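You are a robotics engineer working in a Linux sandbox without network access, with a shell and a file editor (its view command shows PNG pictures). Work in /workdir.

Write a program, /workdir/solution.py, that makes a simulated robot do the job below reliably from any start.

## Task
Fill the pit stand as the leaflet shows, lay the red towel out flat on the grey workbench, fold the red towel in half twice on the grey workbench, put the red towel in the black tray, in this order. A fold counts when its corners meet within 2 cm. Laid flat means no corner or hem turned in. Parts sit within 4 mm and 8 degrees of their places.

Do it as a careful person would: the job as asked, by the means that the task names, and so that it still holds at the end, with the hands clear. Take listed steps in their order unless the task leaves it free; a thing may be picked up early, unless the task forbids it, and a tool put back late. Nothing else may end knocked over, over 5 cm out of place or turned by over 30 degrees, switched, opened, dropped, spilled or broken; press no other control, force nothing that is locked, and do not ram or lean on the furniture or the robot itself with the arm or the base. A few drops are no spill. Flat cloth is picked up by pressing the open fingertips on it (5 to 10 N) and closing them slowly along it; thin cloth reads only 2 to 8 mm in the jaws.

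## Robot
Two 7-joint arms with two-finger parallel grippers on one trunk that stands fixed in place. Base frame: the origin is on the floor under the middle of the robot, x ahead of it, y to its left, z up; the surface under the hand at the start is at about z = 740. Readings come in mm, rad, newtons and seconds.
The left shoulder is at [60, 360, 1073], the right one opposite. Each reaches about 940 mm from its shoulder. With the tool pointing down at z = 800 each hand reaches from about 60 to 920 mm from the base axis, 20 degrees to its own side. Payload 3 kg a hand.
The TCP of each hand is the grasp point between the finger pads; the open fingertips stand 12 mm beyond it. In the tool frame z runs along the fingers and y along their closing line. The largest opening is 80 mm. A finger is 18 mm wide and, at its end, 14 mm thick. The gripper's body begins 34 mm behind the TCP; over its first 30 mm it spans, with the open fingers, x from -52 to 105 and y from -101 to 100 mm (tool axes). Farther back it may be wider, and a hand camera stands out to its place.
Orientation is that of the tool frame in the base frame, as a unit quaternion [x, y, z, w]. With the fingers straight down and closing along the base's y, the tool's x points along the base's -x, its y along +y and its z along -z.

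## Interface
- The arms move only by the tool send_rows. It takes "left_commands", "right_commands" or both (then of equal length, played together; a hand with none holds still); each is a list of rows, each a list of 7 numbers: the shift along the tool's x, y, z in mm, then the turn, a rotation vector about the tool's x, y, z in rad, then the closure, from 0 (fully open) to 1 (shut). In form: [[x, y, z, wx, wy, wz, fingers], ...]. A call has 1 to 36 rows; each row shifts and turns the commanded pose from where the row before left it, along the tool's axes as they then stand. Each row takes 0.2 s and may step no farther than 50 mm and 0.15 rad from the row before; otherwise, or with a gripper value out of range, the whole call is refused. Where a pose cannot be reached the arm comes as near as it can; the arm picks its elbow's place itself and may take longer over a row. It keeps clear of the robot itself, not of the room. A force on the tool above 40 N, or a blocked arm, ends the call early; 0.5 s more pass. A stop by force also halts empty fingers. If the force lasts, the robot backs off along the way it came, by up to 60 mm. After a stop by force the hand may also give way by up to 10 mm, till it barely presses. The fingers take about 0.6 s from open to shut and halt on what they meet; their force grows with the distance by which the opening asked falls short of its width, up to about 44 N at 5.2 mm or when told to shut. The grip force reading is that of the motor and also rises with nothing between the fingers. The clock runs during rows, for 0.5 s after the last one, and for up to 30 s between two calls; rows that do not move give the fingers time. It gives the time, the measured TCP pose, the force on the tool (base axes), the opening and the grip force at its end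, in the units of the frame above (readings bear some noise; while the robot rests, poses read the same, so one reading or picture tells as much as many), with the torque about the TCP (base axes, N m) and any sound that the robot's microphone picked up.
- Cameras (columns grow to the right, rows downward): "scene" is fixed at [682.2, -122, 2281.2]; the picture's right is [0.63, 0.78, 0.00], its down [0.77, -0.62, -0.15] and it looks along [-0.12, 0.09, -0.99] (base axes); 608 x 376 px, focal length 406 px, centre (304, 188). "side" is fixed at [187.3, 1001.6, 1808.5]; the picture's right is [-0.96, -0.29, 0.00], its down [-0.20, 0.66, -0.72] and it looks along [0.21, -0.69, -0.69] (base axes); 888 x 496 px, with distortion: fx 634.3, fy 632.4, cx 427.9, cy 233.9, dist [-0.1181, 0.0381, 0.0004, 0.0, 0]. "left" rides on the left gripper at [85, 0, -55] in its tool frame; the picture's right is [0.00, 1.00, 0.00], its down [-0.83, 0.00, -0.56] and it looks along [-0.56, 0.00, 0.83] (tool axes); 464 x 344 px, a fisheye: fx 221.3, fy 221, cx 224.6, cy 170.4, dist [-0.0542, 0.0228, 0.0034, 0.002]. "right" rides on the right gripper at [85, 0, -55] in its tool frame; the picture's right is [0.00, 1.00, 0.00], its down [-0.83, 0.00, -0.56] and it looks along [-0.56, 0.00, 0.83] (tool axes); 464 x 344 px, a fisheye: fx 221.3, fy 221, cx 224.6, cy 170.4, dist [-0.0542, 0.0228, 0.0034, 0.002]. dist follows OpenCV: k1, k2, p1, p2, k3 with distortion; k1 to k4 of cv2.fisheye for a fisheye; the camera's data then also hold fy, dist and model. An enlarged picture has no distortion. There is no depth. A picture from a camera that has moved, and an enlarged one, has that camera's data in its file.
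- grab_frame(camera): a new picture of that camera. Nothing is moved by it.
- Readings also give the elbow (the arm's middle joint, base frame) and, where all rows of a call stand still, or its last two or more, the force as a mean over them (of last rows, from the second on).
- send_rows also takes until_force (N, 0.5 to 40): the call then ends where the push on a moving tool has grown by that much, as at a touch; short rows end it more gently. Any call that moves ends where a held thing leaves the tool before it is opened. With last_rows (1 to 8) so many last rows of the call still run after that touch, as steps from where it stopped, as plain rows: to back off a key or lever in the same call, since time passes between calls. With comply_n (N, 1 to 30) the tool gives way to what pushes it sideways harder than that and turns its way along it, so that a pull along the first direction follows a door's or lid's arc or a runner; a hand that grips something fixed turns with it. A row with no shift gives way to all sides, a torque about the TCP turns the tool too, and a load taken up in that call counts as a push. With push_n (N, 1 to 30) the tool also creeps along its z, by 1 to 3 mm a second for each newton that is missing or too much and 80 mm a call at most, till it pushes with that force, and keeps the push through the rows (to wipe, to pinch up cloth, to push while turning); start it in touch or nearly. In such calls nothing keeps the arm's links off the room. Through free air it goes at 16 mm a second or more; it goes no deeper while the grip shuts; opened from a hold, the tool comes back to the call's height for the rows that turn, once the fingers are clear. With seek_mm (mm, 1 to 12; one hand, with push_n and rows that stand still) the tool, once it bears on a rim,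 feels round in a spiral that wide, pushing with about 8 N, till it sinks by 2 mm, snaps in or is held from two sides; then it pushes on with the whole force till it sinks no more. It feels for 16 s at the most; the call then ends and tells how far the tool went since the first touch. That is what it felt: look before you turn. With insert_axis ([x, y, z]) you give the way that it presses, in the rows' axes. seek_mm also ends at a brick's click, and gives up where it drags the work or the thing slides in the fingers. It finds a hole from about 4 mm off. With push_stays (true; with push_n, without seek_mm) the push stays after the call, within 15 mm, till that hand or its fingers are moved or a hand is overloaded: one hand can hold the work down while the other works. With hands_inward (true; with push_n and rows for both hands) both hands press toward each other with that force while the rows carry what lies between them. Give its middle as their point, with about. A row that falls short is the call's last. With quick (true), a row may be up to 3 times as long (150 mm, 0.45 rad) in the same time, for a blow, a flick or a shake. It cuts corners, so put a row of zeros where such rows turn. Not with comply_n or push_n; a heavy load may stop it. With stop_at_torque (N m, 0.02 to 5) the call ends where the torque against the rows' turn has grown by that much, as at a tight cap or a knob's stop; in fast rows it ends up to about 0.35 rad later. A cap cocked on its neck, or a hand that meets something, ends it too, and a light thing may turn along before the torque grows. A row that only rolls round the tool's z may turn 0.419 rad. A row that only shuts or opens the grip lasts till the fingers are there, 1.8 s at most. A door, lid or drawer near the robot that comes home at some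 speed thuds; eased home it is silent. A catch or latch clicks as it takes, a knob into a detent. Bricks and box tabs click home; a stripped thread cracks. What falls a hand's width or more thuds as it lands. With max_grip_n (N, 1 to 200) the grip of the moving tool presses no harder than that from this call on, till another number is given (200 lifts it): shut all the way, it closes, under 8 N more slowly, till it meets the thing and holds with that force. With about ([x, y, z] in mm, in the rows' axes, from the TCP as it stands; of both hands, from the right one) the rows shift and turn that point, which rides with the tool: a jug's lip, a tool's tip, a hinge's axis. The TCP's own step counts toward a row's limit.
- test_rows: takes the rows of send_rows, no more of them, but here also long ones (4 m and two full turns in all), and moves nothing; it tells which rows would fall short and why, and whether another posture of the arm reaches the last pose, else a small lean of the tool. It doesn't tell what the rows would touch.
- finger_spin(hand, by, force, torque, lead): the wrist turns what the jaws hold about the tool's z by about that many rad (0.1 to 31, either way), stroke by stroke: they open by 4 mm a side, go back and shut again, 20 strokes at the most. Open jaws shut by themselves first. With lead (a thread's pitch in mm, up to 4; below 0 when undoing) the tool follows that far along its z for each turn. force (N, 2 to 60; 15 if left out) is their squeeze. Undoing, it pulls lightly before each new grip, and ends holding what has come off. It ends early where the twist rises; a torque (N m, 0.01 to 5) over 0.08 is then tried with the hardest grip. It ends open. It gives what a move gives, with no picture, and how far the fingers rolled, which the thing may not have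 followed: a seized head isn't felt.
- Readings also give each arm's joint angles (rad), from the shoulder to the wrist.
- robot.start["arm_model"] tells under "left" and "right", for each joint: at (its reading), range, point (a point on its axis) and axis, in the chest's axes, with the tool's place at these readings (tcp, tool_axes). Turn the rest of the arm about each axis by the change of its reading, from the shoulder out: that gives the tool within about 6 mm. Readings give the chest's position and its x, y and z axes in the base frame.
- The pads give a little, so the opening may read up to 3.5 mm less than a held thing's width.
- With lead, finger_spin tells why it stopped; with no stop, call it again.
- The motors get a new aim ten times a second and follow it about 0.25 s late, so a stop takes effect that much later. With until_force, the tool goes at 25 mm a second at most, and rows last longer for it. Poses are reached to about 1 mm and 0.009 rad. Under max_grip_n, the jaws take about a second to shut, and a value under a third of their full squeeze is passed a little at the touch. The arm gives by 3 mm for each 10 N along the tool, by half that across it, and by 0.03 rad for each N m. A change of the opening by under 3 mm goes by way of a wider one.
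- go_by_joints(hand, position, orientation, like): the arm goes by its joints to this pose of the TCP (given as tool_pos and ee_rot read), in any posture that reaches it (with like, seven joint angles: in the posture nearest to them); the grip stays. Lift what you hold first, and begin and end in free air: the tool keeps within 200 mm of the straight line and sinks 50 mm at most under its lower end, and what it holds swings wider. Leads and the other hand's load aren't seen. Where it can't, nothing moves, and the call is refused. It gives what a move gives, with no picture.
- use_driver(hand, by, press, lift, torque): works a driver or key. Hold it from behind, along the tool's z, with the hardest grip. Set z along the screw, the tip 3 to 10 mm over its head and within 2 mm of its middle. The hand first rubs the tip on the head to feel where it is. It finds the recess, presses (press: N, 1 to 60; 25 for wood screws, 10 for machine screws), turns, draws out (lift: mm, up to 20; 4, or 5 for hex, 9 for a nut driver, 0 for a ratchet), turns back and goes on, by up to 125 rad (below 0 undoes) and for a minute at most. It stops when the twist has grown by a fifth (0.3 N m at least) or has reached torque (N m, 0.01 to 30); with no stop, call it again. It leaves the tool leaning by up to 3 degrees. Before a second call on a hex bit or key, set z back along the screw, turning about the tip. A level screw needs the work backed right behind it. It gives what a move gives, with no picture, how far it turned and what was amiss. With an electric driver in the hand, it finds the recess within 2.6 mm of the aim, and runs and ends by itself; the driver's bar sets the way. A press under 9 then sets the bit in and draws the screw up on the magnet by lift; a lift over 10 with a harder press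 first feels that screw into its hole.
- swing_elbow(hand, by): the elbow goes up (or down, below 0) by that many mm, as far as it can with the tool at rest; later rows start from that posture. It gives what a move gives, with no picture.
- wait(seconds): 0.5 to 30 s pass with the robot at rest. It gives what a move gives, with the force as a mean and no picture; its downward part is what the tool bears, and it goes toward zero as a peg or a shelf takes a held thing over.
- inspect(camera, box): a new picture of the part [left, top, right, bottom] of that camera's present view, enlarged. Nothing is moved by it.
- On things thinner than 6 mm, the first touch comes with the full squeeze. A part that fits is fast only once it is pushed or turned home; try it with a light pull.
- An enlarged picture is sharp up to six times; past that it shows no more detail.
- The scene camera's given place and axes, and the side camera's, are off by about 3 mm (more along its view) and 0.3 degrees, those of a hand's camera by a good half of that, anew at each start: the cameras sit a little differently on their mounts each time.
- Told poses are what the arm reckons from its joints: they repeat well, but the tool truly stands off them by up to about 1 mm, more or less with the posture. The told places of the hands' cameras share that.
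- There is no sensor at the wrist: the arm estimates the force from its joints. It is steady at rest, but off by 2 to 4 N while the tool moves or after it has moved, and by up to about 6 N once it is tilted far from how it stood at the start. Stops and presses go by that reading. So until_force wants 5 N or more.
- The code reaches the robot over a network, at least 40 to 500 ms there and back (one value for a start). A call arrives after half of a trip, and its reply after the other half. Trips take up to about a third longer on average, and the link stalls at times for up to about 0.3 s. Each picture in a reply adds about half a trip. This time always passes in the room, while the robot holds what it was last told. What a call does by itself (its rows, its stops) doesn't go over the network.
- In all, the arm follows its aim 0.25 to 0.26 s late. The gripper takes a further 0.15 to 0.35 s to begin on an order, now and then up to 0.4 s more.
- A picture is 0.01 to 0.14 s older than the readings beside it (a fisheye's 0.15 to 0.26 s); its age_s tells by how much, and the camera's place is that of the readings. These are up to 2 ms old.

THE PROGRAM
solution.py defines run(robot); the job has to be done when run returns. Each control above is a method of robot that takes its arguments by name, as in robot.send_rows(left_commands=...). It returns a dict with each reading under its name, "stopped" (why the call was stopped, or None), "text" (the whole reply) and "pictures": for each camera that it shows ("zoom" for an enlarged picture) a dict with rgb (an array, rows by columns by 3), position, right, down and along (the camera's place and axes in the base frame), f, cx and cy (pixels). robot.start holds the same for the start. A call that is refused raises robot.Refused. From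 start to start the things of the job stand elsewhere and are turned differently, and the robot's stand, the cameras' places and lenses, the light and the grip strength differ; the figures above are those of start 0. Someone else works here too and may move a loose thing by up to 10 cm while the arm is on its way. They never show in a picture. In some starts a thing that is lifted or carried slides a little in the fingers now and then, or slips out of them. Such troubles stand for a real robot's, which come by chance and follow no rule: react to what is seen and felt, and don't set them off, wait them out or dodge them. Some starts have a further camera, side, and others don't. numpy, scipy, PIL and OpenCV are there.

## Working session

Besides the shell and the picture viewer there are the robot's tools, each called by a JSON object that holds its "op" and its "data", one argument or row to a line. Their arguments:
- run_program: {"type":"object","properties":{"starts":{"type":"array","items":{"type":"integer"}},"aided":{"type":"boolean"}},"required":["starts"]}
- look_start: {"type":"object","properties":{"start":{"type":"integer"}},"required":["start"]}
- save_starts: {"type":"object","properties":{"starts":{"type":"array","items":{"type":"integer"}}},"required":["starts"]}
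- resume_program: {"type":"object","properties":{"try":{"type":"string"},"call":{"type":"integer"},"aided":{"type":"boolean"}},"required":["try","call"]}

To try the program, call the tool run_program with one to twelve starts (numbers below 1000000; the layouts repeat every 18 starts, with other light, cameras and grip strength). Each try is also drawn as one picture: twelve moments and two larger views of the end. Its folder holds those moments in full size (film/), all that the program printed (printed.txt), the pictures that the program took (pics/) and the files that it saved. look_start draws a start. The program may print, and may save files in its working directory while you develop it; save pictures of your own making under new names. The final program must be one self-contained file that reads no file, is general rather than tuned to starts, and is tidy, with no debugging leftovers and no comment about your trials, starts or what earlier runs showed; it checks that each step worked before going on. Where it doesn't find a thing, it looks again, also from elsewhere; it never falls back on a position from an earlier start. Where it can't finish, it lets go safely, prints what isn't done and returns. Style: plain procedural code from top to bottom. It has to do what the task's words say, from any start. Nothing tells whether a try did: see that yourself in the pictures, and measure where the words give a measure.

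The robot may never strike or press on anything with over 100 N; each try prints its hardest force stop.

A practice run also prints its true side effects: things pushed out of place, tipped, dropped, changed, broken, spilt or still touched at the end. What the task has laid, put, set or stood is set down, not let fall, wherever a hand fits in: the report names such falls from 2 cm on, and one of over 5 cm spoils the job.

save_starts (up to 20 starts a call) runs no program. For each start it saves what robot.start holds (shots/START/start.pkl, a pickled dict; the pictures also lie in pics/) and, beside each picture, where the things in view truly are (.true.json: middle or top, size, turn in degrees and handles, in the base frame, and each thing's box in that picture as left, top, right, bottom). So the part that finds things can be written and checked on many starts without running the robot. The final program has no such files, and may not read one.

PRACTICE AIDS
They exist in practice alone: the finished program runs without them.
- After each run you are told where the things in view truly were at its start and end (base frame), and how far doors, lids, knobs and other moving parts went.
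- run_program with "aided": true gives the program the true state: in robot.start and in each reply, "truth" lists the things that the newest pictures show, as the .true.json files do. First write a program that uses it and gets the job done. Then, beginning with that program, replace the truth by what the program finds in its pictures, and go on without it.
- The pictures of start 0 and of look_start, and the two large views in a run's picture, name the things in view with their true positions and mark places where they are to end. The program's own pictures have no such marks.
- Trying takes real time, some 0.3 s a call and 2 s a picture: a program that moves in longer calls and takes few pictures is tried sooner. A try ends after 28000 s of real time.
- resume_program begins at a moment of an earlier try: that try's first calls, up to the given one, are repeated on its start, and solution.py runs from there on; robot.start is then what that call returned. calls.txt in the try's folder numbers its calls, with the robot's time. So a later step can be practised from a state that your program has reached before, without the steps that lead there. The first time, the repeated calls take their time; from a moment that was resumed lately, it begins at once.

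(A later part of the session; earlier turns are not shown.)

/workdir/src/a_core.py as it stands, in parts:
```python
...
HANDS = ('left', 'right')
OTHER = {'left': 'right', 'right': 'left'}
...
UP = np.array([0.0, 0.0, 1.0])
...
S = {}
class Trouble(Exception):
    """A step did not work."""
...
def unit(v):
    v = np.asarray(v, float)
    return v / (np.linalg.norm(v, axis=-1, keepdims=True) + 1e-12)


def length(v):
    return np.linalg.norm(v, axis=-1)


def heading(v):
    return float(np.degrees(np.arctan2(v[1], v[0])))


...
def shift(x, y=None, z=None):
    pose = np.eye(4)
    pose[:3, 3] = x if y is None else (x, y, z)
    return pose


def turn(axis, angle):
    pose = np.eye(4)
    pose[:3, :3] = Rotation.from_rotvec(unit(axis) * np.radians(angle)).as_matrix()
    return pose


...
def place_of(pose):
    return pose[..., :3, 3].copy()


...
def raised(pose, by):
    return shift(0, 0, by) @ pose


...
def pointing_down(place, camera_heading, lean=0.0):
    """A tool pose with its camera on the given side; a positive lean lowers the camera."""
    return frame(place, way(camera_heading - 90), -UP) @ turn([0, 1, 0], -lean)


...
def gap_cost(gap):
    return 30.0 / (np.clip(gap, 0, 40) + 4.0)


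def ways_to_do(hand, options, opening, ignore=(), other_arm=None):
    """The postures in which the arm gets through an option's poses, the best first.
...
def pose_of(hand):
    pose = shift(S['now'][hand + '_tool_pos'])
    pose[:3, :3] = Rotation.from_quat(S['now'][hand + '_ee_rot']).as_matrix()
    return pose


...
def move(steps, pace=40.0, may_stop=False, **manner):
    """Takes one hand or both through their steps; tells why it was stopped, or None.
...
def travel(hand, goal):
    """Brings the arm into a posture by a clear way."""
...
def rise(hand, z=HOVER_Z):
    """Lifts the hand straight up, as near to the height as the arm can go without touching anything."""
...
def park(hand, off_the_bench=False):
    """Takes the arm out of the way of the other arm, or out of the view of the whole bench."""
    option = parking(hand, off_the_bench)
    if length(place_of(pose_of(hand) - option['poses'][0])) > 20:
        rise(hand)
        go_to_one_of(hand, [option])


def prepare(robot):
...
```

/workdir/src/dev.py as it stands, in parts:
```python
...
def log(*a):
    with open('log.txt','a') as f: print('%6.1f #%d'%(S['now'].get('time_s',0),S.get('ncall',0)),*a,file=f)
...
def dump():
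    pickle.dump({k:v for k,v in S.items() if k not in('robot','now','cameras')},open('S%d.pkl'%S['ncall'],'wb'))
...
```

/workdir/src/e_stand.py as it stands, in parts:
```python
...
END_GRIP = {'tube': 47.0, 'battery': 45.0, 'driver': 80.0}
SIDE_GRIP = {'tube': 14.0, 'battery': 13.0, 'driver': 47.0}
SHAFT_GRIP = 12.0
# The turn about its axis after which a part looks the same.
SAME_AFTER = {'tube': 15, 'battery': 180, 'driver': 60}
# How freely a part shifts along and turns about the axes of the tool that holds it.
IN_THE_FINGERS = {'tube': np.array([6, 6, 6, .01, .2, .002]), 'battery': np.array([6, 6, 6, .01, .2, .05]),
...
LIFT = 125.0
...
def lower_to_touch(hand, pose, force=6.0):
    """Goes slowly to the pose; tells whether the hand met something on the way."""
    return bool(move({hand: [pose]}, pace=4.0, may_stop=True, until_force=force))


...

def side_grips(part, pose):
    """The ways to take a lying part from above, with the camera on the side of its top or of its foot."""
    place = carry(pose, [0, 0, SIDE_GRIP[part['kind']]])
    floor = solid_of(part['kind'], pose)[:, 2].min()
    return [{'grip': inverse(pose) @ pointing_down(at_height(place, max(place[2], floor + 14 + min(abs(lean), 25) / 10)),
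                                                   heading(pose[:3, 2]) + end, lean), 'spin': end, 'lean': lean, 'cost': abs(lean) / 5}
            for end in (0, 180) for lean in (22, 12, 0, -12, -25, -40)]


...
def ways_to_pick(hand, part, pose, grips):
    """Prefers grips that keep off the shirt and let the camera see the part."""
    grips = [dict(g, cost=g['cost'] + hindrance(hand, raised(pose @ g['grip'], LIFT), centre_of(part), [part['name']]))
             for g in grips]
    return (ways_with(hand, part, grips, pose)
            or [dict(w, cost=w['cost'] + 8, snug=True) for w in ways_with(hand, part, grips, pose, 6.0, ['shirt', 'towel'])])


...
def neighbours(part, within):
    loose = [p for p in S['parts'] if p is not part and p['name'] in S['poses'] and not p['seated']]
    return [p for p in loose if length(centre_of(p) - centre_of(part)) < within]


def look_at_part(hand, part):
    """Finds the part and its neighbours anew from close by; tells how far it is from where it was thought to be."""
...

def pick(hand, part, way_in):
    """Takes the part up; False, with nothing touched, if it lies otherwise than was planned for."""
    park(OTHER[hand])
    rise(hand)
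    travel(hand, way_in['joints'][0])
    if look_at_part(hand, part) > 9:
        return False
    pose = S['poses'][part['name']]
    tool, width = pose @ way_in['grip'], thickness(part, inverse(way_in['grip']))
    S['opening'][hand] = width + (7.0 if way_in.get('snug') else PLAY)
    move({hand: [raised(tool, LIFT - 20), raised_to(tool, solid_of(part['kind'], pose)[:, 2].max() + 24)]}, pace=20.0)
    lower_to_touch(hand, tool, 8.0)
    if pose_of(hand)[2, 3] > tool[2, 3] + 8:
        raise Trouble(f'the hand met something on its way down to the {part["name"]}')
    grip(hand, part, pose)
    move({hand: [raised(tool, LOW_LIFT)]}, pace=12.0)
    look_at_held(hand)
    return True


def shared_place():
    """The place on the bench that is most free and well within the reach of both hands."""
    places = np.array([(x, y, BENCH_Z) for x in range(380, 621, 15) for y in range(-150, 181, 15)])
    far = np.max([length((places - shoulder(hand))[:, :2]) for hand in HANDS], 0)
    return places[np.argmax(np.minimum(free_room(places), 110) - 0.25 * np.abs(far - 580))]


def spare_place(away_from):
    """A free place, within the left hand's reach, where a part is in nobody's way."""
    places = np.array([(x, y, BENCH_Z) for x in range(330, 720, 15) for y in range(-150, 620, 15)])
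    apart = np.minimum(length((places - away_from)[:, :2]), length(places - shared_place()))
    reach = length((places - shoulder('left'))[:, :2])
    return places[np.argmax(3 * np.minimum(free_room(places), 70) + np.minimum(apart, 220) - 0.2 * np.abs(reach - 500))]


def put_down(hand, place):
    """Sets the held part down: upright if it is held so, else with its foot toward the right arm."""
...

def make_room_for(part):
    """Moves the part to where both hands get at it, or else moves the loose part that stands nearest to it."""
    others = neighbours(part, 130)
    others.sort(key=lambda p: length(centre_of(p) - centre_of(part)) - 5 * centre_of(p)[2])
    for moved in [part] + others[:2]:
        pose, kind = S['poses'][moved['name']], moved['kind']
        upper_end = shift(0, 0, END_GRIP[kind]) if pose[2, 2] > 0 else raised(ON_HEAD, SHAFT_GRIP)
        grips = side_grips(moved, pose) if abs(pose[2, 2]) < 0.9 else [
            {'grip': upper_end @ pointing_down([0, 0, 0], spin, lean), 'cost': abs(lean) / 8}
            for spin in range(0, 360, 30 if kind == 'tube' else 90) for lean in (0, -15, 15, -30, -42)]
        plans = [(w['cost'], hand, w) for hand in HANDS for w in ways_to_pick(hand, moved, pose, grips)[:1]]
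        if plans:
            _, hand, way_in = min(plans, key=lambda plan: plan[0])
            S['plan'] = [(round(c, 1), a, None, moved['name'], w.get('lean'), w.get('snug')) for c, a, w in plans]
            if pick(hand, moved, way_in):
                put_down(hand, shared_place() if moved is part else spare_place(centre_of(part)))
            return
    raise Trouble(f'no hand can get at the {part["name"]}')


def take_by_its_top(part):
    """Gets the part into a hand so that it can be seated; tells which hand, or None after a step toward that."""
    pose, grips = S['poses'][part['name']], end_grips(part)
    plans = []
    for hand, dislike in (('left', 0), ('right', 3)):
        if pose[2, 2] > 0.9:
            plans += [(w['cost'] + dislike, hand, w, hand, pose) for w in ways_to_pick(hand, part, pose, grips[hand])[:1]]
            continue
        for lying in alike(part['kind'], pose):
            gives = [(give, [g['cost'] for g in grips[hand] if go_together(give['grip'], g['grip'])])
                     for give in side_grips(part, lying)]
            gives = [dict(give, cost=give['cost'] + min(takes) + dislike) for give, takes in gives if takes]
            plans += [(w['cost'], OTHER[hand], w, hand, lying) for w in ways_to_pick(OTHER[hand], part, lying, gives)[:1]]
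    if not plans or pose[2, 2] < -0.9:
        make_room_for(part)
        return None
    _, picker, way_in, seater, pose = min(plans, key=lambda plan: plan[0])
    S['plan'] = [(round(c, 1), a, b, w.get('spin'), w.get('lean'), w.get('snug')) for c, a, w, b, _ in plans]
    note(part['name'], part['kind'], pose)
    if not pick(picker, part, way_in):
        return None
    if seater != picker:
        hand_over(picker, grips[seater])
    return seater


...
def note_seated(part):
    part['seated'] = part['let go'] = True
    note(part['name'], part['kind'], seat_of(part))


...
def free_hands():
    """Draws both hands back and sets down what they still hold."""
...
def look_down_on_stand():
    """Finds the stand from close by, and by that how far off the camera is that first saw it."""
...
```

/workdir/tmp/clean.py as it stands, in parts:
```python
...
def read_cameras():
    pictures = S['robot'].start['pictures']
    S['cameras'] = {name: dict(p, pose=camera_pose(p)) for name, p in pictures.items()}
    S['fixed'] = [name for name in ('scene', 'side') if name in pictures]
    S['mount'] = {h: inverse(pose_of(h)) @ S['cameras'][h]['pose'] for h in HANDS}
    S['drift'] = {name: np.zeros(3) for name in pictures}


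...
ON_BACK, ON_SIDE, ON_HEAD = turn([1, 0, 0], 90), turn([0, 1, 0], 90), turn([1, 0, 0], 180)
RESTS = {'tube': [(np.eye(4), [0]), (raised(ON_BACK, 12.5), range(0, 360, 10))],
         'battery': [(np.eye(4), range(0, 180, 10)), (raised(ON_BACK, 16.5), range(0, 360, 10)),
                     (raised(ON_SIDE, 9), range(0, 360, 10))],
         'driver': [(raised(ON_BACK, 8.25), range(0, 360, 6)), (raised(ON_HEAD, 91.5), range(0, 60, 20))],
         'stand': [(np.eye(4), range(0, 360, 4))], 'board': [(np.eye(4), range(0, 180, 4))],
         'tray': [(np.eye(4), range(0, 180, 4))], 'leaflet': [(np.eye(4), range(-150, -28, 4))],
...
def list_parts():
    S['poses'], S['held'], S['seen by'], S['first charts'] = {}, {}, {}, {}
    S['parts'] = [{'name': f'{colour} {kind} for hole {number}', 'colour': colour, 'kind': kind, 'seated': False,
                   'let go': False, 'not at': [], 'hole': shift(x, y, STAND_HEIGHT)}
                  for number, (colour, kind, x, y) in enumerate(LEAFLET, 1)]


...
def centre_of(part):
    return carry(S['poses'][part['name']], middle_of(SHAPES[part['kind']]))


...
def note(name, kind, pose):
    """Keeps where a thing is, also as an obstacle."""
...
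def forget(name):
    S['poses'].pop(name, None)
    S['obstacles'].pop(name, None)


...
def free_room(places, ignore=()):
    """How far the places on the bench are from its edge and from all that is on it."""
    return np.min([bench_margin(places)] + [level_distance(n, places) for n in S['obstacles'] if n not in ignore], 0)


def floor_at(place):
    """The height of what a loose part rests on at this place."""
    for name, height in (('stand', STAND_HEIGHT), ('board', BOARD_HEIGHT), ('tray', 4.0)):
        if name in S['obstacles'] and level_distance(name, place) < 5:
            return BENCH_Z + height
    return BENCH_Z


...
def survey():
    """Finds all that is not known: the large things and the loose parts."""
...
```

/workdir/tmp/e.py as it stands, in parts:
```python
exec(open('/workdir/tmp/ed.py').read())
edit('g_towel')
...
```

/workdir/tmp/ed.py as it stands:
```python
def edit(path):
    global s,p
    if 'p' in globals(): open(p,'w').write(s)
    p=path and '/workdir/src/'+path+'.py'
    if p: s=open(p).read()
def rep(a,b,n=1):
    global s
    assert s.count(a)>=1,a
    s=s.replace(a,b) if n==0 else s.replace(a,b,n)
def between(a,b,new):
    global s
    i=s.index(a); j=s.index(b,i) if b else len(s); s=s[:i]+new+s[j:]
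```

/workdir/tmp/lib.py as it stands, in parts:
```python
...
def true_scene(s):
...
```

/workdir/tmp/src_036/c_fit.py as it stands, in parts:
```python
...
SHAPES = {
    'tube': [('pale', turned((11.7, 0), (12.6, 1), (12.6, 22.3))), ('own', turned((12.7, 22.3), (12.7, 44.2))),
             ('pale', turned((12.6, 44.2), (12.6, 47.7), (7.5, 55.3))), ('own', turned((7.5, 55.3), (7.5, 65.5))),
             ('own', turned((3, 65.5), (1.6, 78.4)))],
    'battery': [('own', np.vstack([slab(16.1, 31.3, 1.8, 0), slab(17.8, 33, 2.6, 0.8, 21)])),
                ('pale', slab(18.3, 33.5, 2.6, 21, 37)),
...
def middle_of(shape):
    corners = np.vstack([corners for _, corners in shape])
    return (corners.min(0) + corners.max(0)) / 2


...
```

View /workdir/tmp/a.png

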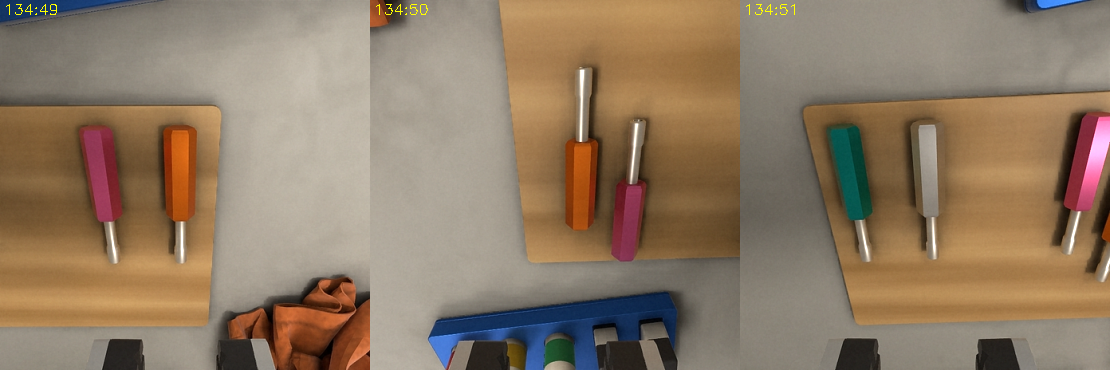

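```bash
cd /workdir; export OMP_NUM_THREADS=1; sed -n 74,92p src/c_fit.py; python3 - <<'E'
exec(open('/workdir/tmp/ed.py').read())
edit('e_stand')
rep("SHAFT_GRIP = 12.0\n","SHAFT_GRIP = 12.0\n# Where else a lying part may be gripped, if something lies close beside it.\nSPARE_GRIPS = {'tube': (4, 34, 48), 'battery': (4, 36, 54), 'driver': (65, 80, 88, 22, 12, 4)}\n")
rep("def side_grips(part, pose):","def side_grips(part, pose, from_foot):")
rep("[0, 0, SIDE_GRIP[part['kind']]]","[0, 0, from_foot]")
rep("side_grips(part, lying)]","side_grips(part, lying, SIDE_GRIP[part['kind']])]")
between("def make_room_for","def take_by_its_top",'''def grips_to_move(part, pose):
    """The ways to take a part that is only to be set down elsewhere."""
    kind = part['kind']
    if abs(pose[2, 2]) < 0.9:
        return [dict(g, cost=g['cost'] + 5 * rank) for rank, from_foot in enumerate([SIDE_GRIP[kind], *SPARE_GRIPS[kind]])
                for g in side_grips(part, pose, from_foot)]
    upper_end = shift(0, 0, END_GRIP[kind]) if pose[2, 2] > 0 else raised(ON_HEAD, SHAFT_GRIP)
    return [{'grip': upper_end @ pointing_down([0, 0, 0], spin, lean), 'cost': abs(lean) / 8}
            for spin in range(0, 360, 30 if kind == 'tube' else 90) for lean in (0, -15, 15, -30, -42)]


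def push_along(part):
    """Pushes a lying part along its axis with the shut fingers, toward where there is more room; False if no hand can."""
    pose, middle, options = S['poses'][part['name']], centre_of(part), []
    half = middle_of(SHAPES[part['kind']])[2]
    for onward in unit(pose[:3, 2] * [(1, 1, 0), (-1, -1, 0)]) if abs(pose[2, 2]) < 0.9 else ():
        room = free_room(middle + np.outer(np.linspace(half + 20, half + 70, 6), onward), [part['name'], 'board']).min()
        begin = middle - (half + 20) * onward
        begin[2] = max(floor_at(begin), floor_at(middle)) + 15
        tools = [pointing_down(begin, heading(onward) + side, lean) for side in (-90, 90) for lean in (0, -15, 15)]
        options += [{'poses': [raised(tool, LIFT), tool], 'onward': onward, 'cost': gap_cost(room)} for tool in tools if room > 5]
    plans = [(w['cost'], hand, w) for hand in HANDS if options
             for w in ways_to_do(hand, options, 0.0, [part['name'], 'shirt', 'towel'], S['parked'][OTHER[hand]])[:1]]
    if not plans:
        return False
    _, hand, way_in = min(plans, key=lambda plan: plan[0])
    log('push', hand, way_in['onward'])
    if hover_over(hand, part, way_in):
        begin = shift(centre_of(part) - middle) @ way_in['poses'][1]
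        move({hand: [0.0, raised(begin, 40)]}, pace=20.0)
        if not lower_to_touch(hand, begin, 8.0):
            lower_to_touch(hand, shift(60 * way_in['onward']) @ begin, 8.0)
            note(part['name'], part['kind'], shift(0.9 * place_of(pose_of(hand) - begin)) @ pose)
        move({hand: [shift(LIFT * UP - 10 * way_in['onward']) @ pose_of(hand), 40.0]}, pace=20.0)
    return True


def make_room_for(part):
    """Moves the part to where both hands get at it, or else moves the loose part that stands nearest to it."""
    others = neighbours(part, 130)
    others.sort(key=lambda p: length(centre_of(p) - centre_of(part)) - 5 * centre_of(p)[2])
    for moved in [part] + others[:2]:
        pose = S['poses'][moved['name']]
        plans = [(w['cost'], hand, w) for hand in HANDS for w in ways_to_pick(hand, moved, pose, grips_to_move(moved, pose))[:1]]
        if plans:
            _, hand, way_in = min(plans, key=lambda plan: plan[0])
            S['plan'] = [(round(c, 1), a, None, moved['name'], w.get('lean'), w.get('snug')) for c, a, w in plans]
            if pick(hand, moved, way_in):
                put_down(hand, shared_place() if moved is part else spare_place(centre_of(part)))
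            return
    if not push_along(part):
        raise Trouble(f'no hand can get at the {part["name"]}')


''')
between("def pick(hand","    pose = S['poses'][part['name']]\n    tool, width",'''def hover_over(hand, part, way_in):
    """Brings the hand over the part; tells whether that still lies as was planned for."""
    park(OTHER[hand])
    rise(hand)
    travel(hand, way_in['joints'][0])
    return look_at_part(hand, part) < 9


def pick(hand, part, way_in):
    """Takes the part up; False, with nothing touched, if it lies otherwise than was planned for."""
    if not hover_over(hand, part, way_in):
        return False
''')
edit(None)
E
cat > tmp/y9.py <<'E'
exec(open('/workdir/tmp/lib.py').read())
class Got(Exception): pass
def hover_over(h,p,w): raise Got(h[0]+':'+(p['colour'][:2]+'%.0f'%w['grip'][2,3] if 'grip' in w else 'push'))
true_scene(8); P=S['parts']
for p in P[:6]: note_seated(p)
pink=S['poses'][P[8]['name']]
def go():
    t=time.time()
    try: make_room_for(P[6])
    except (Got,Trouble) as e: return '%-9s'%str(e)[:9]
for dy in (19,23,27,33):
    o=[]
    for dx in (-25,-10,0,10,25):
        note(P[6]['name'],'driver',shift(dx,dy,0)@pink); o.append(go())
    print(dy,*o)
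for p in P[7:]: forget(p['name'])
for x,y,a in ((0,63,90),(60,63,90),(0,-63,90),(116,0,0),(-116,0,0),(0,70,90)):
    note(P[6]['name'],'driver',S['poses']['stand']@shift(x,y,0)@turn(UP,a)@shift(0,46,0)@RESTS['driver'][0][0]); print(x,y,go())
E
time timeout 550 python3 tmp/y9.py
```

```text
SHAPES = {
    'tube': [('pale', turned((11.7, 0), (12.6, 1), (12.6, 22.3))), ('own', turned((12.7, 22.3), (12.7, 44.2))),
             ('pale', turned((12.6, 44.2), (12.6, 47.7), (7.5, 55.3))), ('own', turned((7.5, 55.3), (7.5, 65.5))),
             ('own', turned((3, 65.5), (1.6, 78.4)))],
    'battery': [('own', np.vstack([slab(16.1, 31.3, 1.8, 0), slab(17.8, 33, 2.6, 0.8, 21)])),
                ('pale', slab(18.3, 33.5, 2.6, 21, 37)),
                ('own', np.vstack([slab(17.8, 33, 2.6, 37, 57.2), slab(16.1, 31.3, 1.8, 58.1)]))],
    'driver': [('pale', turned((3.8, 0), (4.5, 0.7), (4.5, 10.5), (3.6, 12.5))), ('pale', turned((3.6, 12.5), (3.6, 34.3))),
               ('own', turned((7, 34.3), (9.6, 37.2), (9.6, 89.2), (8, 91.5), sides=6))],
    'pads': [('own', box_corners((0, side * 44.5, 2.4), (18, 9.1, 14.7))) for side in (-1, 1)],
    'stand': [('own', slab(209.4, 103.2, 4, 3, STAND_HEIGHT))],
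    'board': [('own', slab(240, 180, 7, 0, BOARD_HEIGHT))],
    'bench': [('mark', slab(820, 1230, 1, 0))],
    'tray': [('own', slab(220, 210, 18, 0, 30))],
    'leaflet': [('mark', on_leaflet((-210, 0), (210, 0), (210, 305), (-210, 305))),
                ('own', on_leaflet((72, 34), (194, 34), (194, 95), (72, 95))),
                ('own', on_leaflet((-62, 49), (48, 33), (57, 62), (-55, 72))),
                ('own', on_leaflet((-195, 179), (-85, 164), (-73, 203), (-180, 219)))]}
RIMS = {'tube': ring(13.2, 0), 'battery': slab(19.2, 34.2, .5, 0), 'driver': ring(5.1, 0)}
19 l:or12    l:si47    l:si47    l:si47    l:or80   
23 l:or12    l:si47    l:si47    l:si47    l:or80   
27 l:or12    l:si47    l:si47    l:pi4     l:or80   
33 l:or12    l:or4     l:or22    l:or88    l:or80   
0 63 l:push   
60 63 l:push   
0 -63 no hand c
116 0 r:push   
-116 0 l:push   
0 70 l:push   
real	1m9.497s
user	1m7.166s
sys	0m1.459s
```

```bash
cd /workdir; python3 - <<'E'
exec(open('/workdir/tmp/ed.py').read())
edit('e_stand')
rep("for side in (-90, 90) for lean in (0, -15, 15)]\n        options += [{'poses': [raised(tool, LIFT), tool], 'onward': onward, 'cost': gap_cost(room)} for tool in tools if room > 5]",
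"for side in (-90, 90) for lean in (0, -20, 20, -40)]\n        options += [{'poses': [raised(tool, LIFT), tool], 'onward': onward, 'cost': gap_cost(room) + 20 * tool[2, 2]}\n                    for tool in tools if room > 5]")
rep("floor_at(middle)) + 15","floor_at(middle)) + 16")
edit(None)
E
cat > src/x6.py <<'E'
def run(robot):
    global grips_to_move
    prepare(robot); read_cameras(); list_parts(); pickle.dump(robot.start,open('start.pkl','wb'))
    try:
        survey(); look_down_on_stand(); P=S['parts']
        log('pushed',push_along(P[7])); look_at_part(max(HANDS,key=lambda h:-length(place_of(pose_of(h))-centre_of(P[7]))),P[7])
        for p,g in ((P[5],12),(P[8],88),(P[6],4)):
            grips_to_move=lambda part,pose:side_grips(part,pose,g)
            try: make_room_for(p)
            except Trouble as e: log('TROUBLE',e); free_hands()
            look_at_part(max(HANDS,key=lambda h:-length(place_of(pose_of(h))-centre_of(p))),p)
    except Exception as e: log(traceback.format_exc()); print(repr(e))
E
./mk a_core b_cam c_fit d_scene e_stand dev x6
```

```text
(no output)
```

{"op": "run_program", "data": {
  "starts": [134],
  "aided": true
}}

```text
start 134: the program ran to its end; ended at 155 s after 71 calls; force stops 0; side effects: none; picture: runs/038_start134/film.png
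truly, at the start (base frame, mm): pit stand middle [436.0, 435.0, 751.0], turned -81.0 degrees; red oil tube middle [534.0, 42.0, 779.0], turned -47.0 degrees; yellow oil tube middle [592.0, 502.0, 779.0], turned -127.0 degrees; green oil tube middle [678.0, 362.0, 785.0], turned 145.0 degrees; hard case battery middle [504.0, 181.0, 769.0], turned -31.0 degrees; hard case battery middle [536.0, 504.0, 769.0], turned 175.0 degrees; purple nut driver middle [597.0, 340.0, 754.0], turned -88.0 degrees; orange nut driver middle [593.0, 436.0, 754.0], turned -88.0 degrees; teal nut driver middle [600.0, 244.0, 754.0], turned -88.0 degrees; pink nut driver middle [595.0, 388.0, 754.0], turned -88.0 degrees; silver nut driver middle [598.0, 292.0, 754.0], turned -88.0 degrees; red towel middle [791.0, -252.0, 758.0], its own corners [[771.0, -233.0, 743.0], [684.0, -299.0, 743.0], [910.0, -343.0, 744.0], [828.0, -101.0, 744.0]], 38% lying open; grey workbench top [770.0, 90.0, 740.0], turned 90.0 degrees; towel tray top [514.0, -200.0, 744.0], turned -85.0 degrees; pit kit board middle [631.0, 341.0, 743.0], turned -88.0 degrees; black tray middle [514.0, -200.0, 755.0], turned -85.0 degrees
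truly, at the end (base frame, mm): pit stand middle [436.0, 435.0, 751.0], turned -81.0 degrees; red oil tube middle [534.0, 42.0, 779.0], turned -47.0 degrees; yellow oil tube middle [592.0, 502.0, 779.0], turned -127.0 degrees; green oil tube middle [678.0, 362.0, 785.0], turned 145.0 degrees; hard case battery middle [504.0, 181.0, 769.0], turned -31.0 degrees; hard case battery middle [536.0, 504.0, 769.0], turned 175.0 degrees; purple nut driver middle [440.0, 74.0, 748.0], turned 130.0 degrees; orange nut driver middle [619.0, 118.0, 748.0], turned 150.0 degrees; teal nut driver middle [546.0, 243.0, 755.0], turned -88.0 degrees; pink nut driver middle [471.0, -17.0, 748.0], turned -129.0 degrees; silver nut driver middle [598.0, 292.0, 754.0], turned -88.0 degrees; red towel middle [791.0, -252.0, 758.0], its own corners [[771.0, -233.0, 743.0], [684.0, -299.0, 743.0], [910.0, -343.0, 744.0], [828.0, -101.0, 744.0]], 38% lying open; grey workbench top [770.0, 90.0, 740.0], turned 90.0 degrees; towel tray top [514.0, -200.0, 744.0], turned -85.0 degrees; pit kit board middle [631.0, 341.0, 743.0], turned -88.0 degrees; black tray middle [514.0, -200.0, 755.0], turned -85.0 degrees
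```

```bash
cd /workdir; tmp/lg 038_start134 25 350 'scene|side' | cut -c1-150; ./mk a_core b_cam c_fit d_scene e_stand f_cloth g_towel h_run dev x4
```

```text
4 50.8 #16 push left [-1. -0. 0.]
5 57.2 #19 find silver driver 10 left 0.88 (([599.1, 291.2, 754.3]), ([-1., -0., 0.]))
5 57.2 #19 find teal driver 8 left 0.91 (([600.5, 243.3, 754.3]), ([-1., -0., 0.]))
5 69.5 #23 pushed True
6 69.5 #24 find teal driver 8 left 0.84 (([544.8, 240.7, 754.3]), ([-1., -0., 0.]))
6 69.5 #24 plan [((3.6), 'left', None, 'purple driver 6', 0, None)]
7 79.4 #28 find pink driver 9 left 0.81 (([594.9, 387.4, 754.3]), ([-1., -0., 0.]))
7 79.4 #28 find silver driver 10 left 0.73 (([600.2, 290.7, 754.3]), ([-1., 0., 0.]))
7 79.4 #28 find purple driver 6 left 0.76 (([596.7, 337.9, 754.3]), ([-1., 0., 0.]))
8 86.7 #33 held left [0.8, 0.7, 0.62, 0.66, 0.67] w 7.8 [12.7 0.8 5.8] [-57.3 0.1 -0.4] err 0.7 0.0 0.6 / -0
8 101.1 #38 >> send_rows stopped in row 8 (left hand): touch
9 104.0 #41 find purple driver 6 left 0.91 (([439.1, 72.8, 748.3]), ([0.7, 0.7, 0. ]))
9 104.0 #41 plan [((4.4), 'left', None, 'pink driver 9', 0, None)]
10 108.6 #44 find orange driver 7 left 0.86 (([591.9, 436.4, 754.3]), ([-1., -0., 0.]))
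10 108.6 #44 find pink driver 9 left 0.67 (([593.8, 387.7, 754.3]), ([-1., -0., 0.]))
11 115.8 #49 held left [0.87, 0.86, 0.87, 0.87, 0.6] w 17.7 [-89.8 1.5 7.1] [57.3 -1. 0.4] err -0.6 0.4 1.4 / 0
11 124.6 #53 >> send_rows stopped in row 8 (left hand): touch
12 127.8 #56 find pink driver 9 left 0.90 (([468.5, -13.8, 748.3]), ([-0.8, 0.6, 0. ]))
12 127.8 #56 plan [((2.6), 'left', None, 'orange driver 7', 0, None)]
13 132.6 #59 find orange driver 7 left 0.92 (([592. , 434.6, 754.3]), ([-1., 0., 0.]))
14 140.2 #64 held left [0.93, 0.91, 0.93, 0.91, 0.92] w 7.8 [-3.9 -0. 6.4] [57.3 0. 0.2] err 1.4 -0.2 0.2 / 0
15 154.5 #71 find orange driver 7 left 1.02 (([620.2, 119. , 748.3]), ([0.5, 0.9, 0. ]))
```

```bash
cd /workdir && ls && ls src runs | head -80 && wc -l src/* solution.py && cat mk final
```

```text
__pycache__
final
mk
pics
runs
shots
solution.py
src
start0
tmp
runs:
002_start10
003_start1
003_start12
003_start15
003_start3
003_start35
004_start3
005_start3
006_start3
007_start3
008_start10
008_start3
008_start5
009_start3
010_start3
011_start3
012_start1
013_start12
013_start15
014_start18
015_start19
015_start20
015_start21
015_start22
015_start23
015_start24
015_start27
015_start28
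015_start30
015_start32
015_start33
015_start34
016_start36
017_start36
017_start48
017_start51
018_start36
018_start45
018_start48
018_start51
019_start20
019_start21
019_start23
019_start27
020_start21
021_start20
021_start21
021_start22
021_start23
021_start27
021_start32
022_start32
023_start32
024_start32
025_start38
025_start39
025_start40
025_start41
025_start50
025_start63
026_start38
027_start39
028_start50
029_start50
029_start54
029_start55
029_start60
029_start61
029_start62
029_start63
029_start64
029_start67
029_start69
029_start71
030_start63
031_start73
031_start74
031_start75
031_start77
   518 src/a_core.py
    94 src/b_cam.py
   245 src/c_fit.py
   288 src/d_scene.py
    52 src/dev.py
   596 src/e_stand.py
   211 src/f_cloth.py
   548 src/g_towel.py
    31 src/h_run.py
    18 src/shim.py
   106 src/x0.py
     6 src/x1.py
    22 src/x2.py
     3 src/x3.py
     5 src/x4.py
    11 src/x5.py
    12 src/x6.py
  2588 solution.py
  5354 total
#!/bin/bash
cd /workdir; : > solution.py; for p in "$@"; do cat src/$p.py >> solution.py; done; python3 -m py_compile solution.py
#!/usr/bin/env python3
# builds the clean solution.py
import ast,re,sys
s=''.join(open(f'/workdir/src/{p}.py').read() for p in 'a_core b_cam c_fit d_scene e_stand f_cloth g_towel h_run'.split())
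s=s.replace(" lean=(side, lean),","")
L=s.split('\n'); drop=set()
for n in ast.walk(ast.parse(s)):
    t=ast.get_source_segment(s,n) if isinstance(n,(ast.Expr,ast.Assign)) and re.match(r"\s*(log\(|tw\(|S\['(score|plan)'\] =)",L[n.lineno-1]) else None
    if t: drop|=set(range(n.lineno-1,n.end_lineno))
s='\n'.join(l for i,l in enumerate(L) if i not in drop)
assert not re.search(r"(?<![.\w])(log|tw|peek|err|open)\(|PAR\b|truth|S\['score|S\['plan",s)
compile(s,'solution','exec'); open(sys.argv[1] if sys.argv[1:] else '/workdir/solution.py','w').write(s); print(s.count('\n'),'lines; longest',max(map(len,s.split('\n'))))
```

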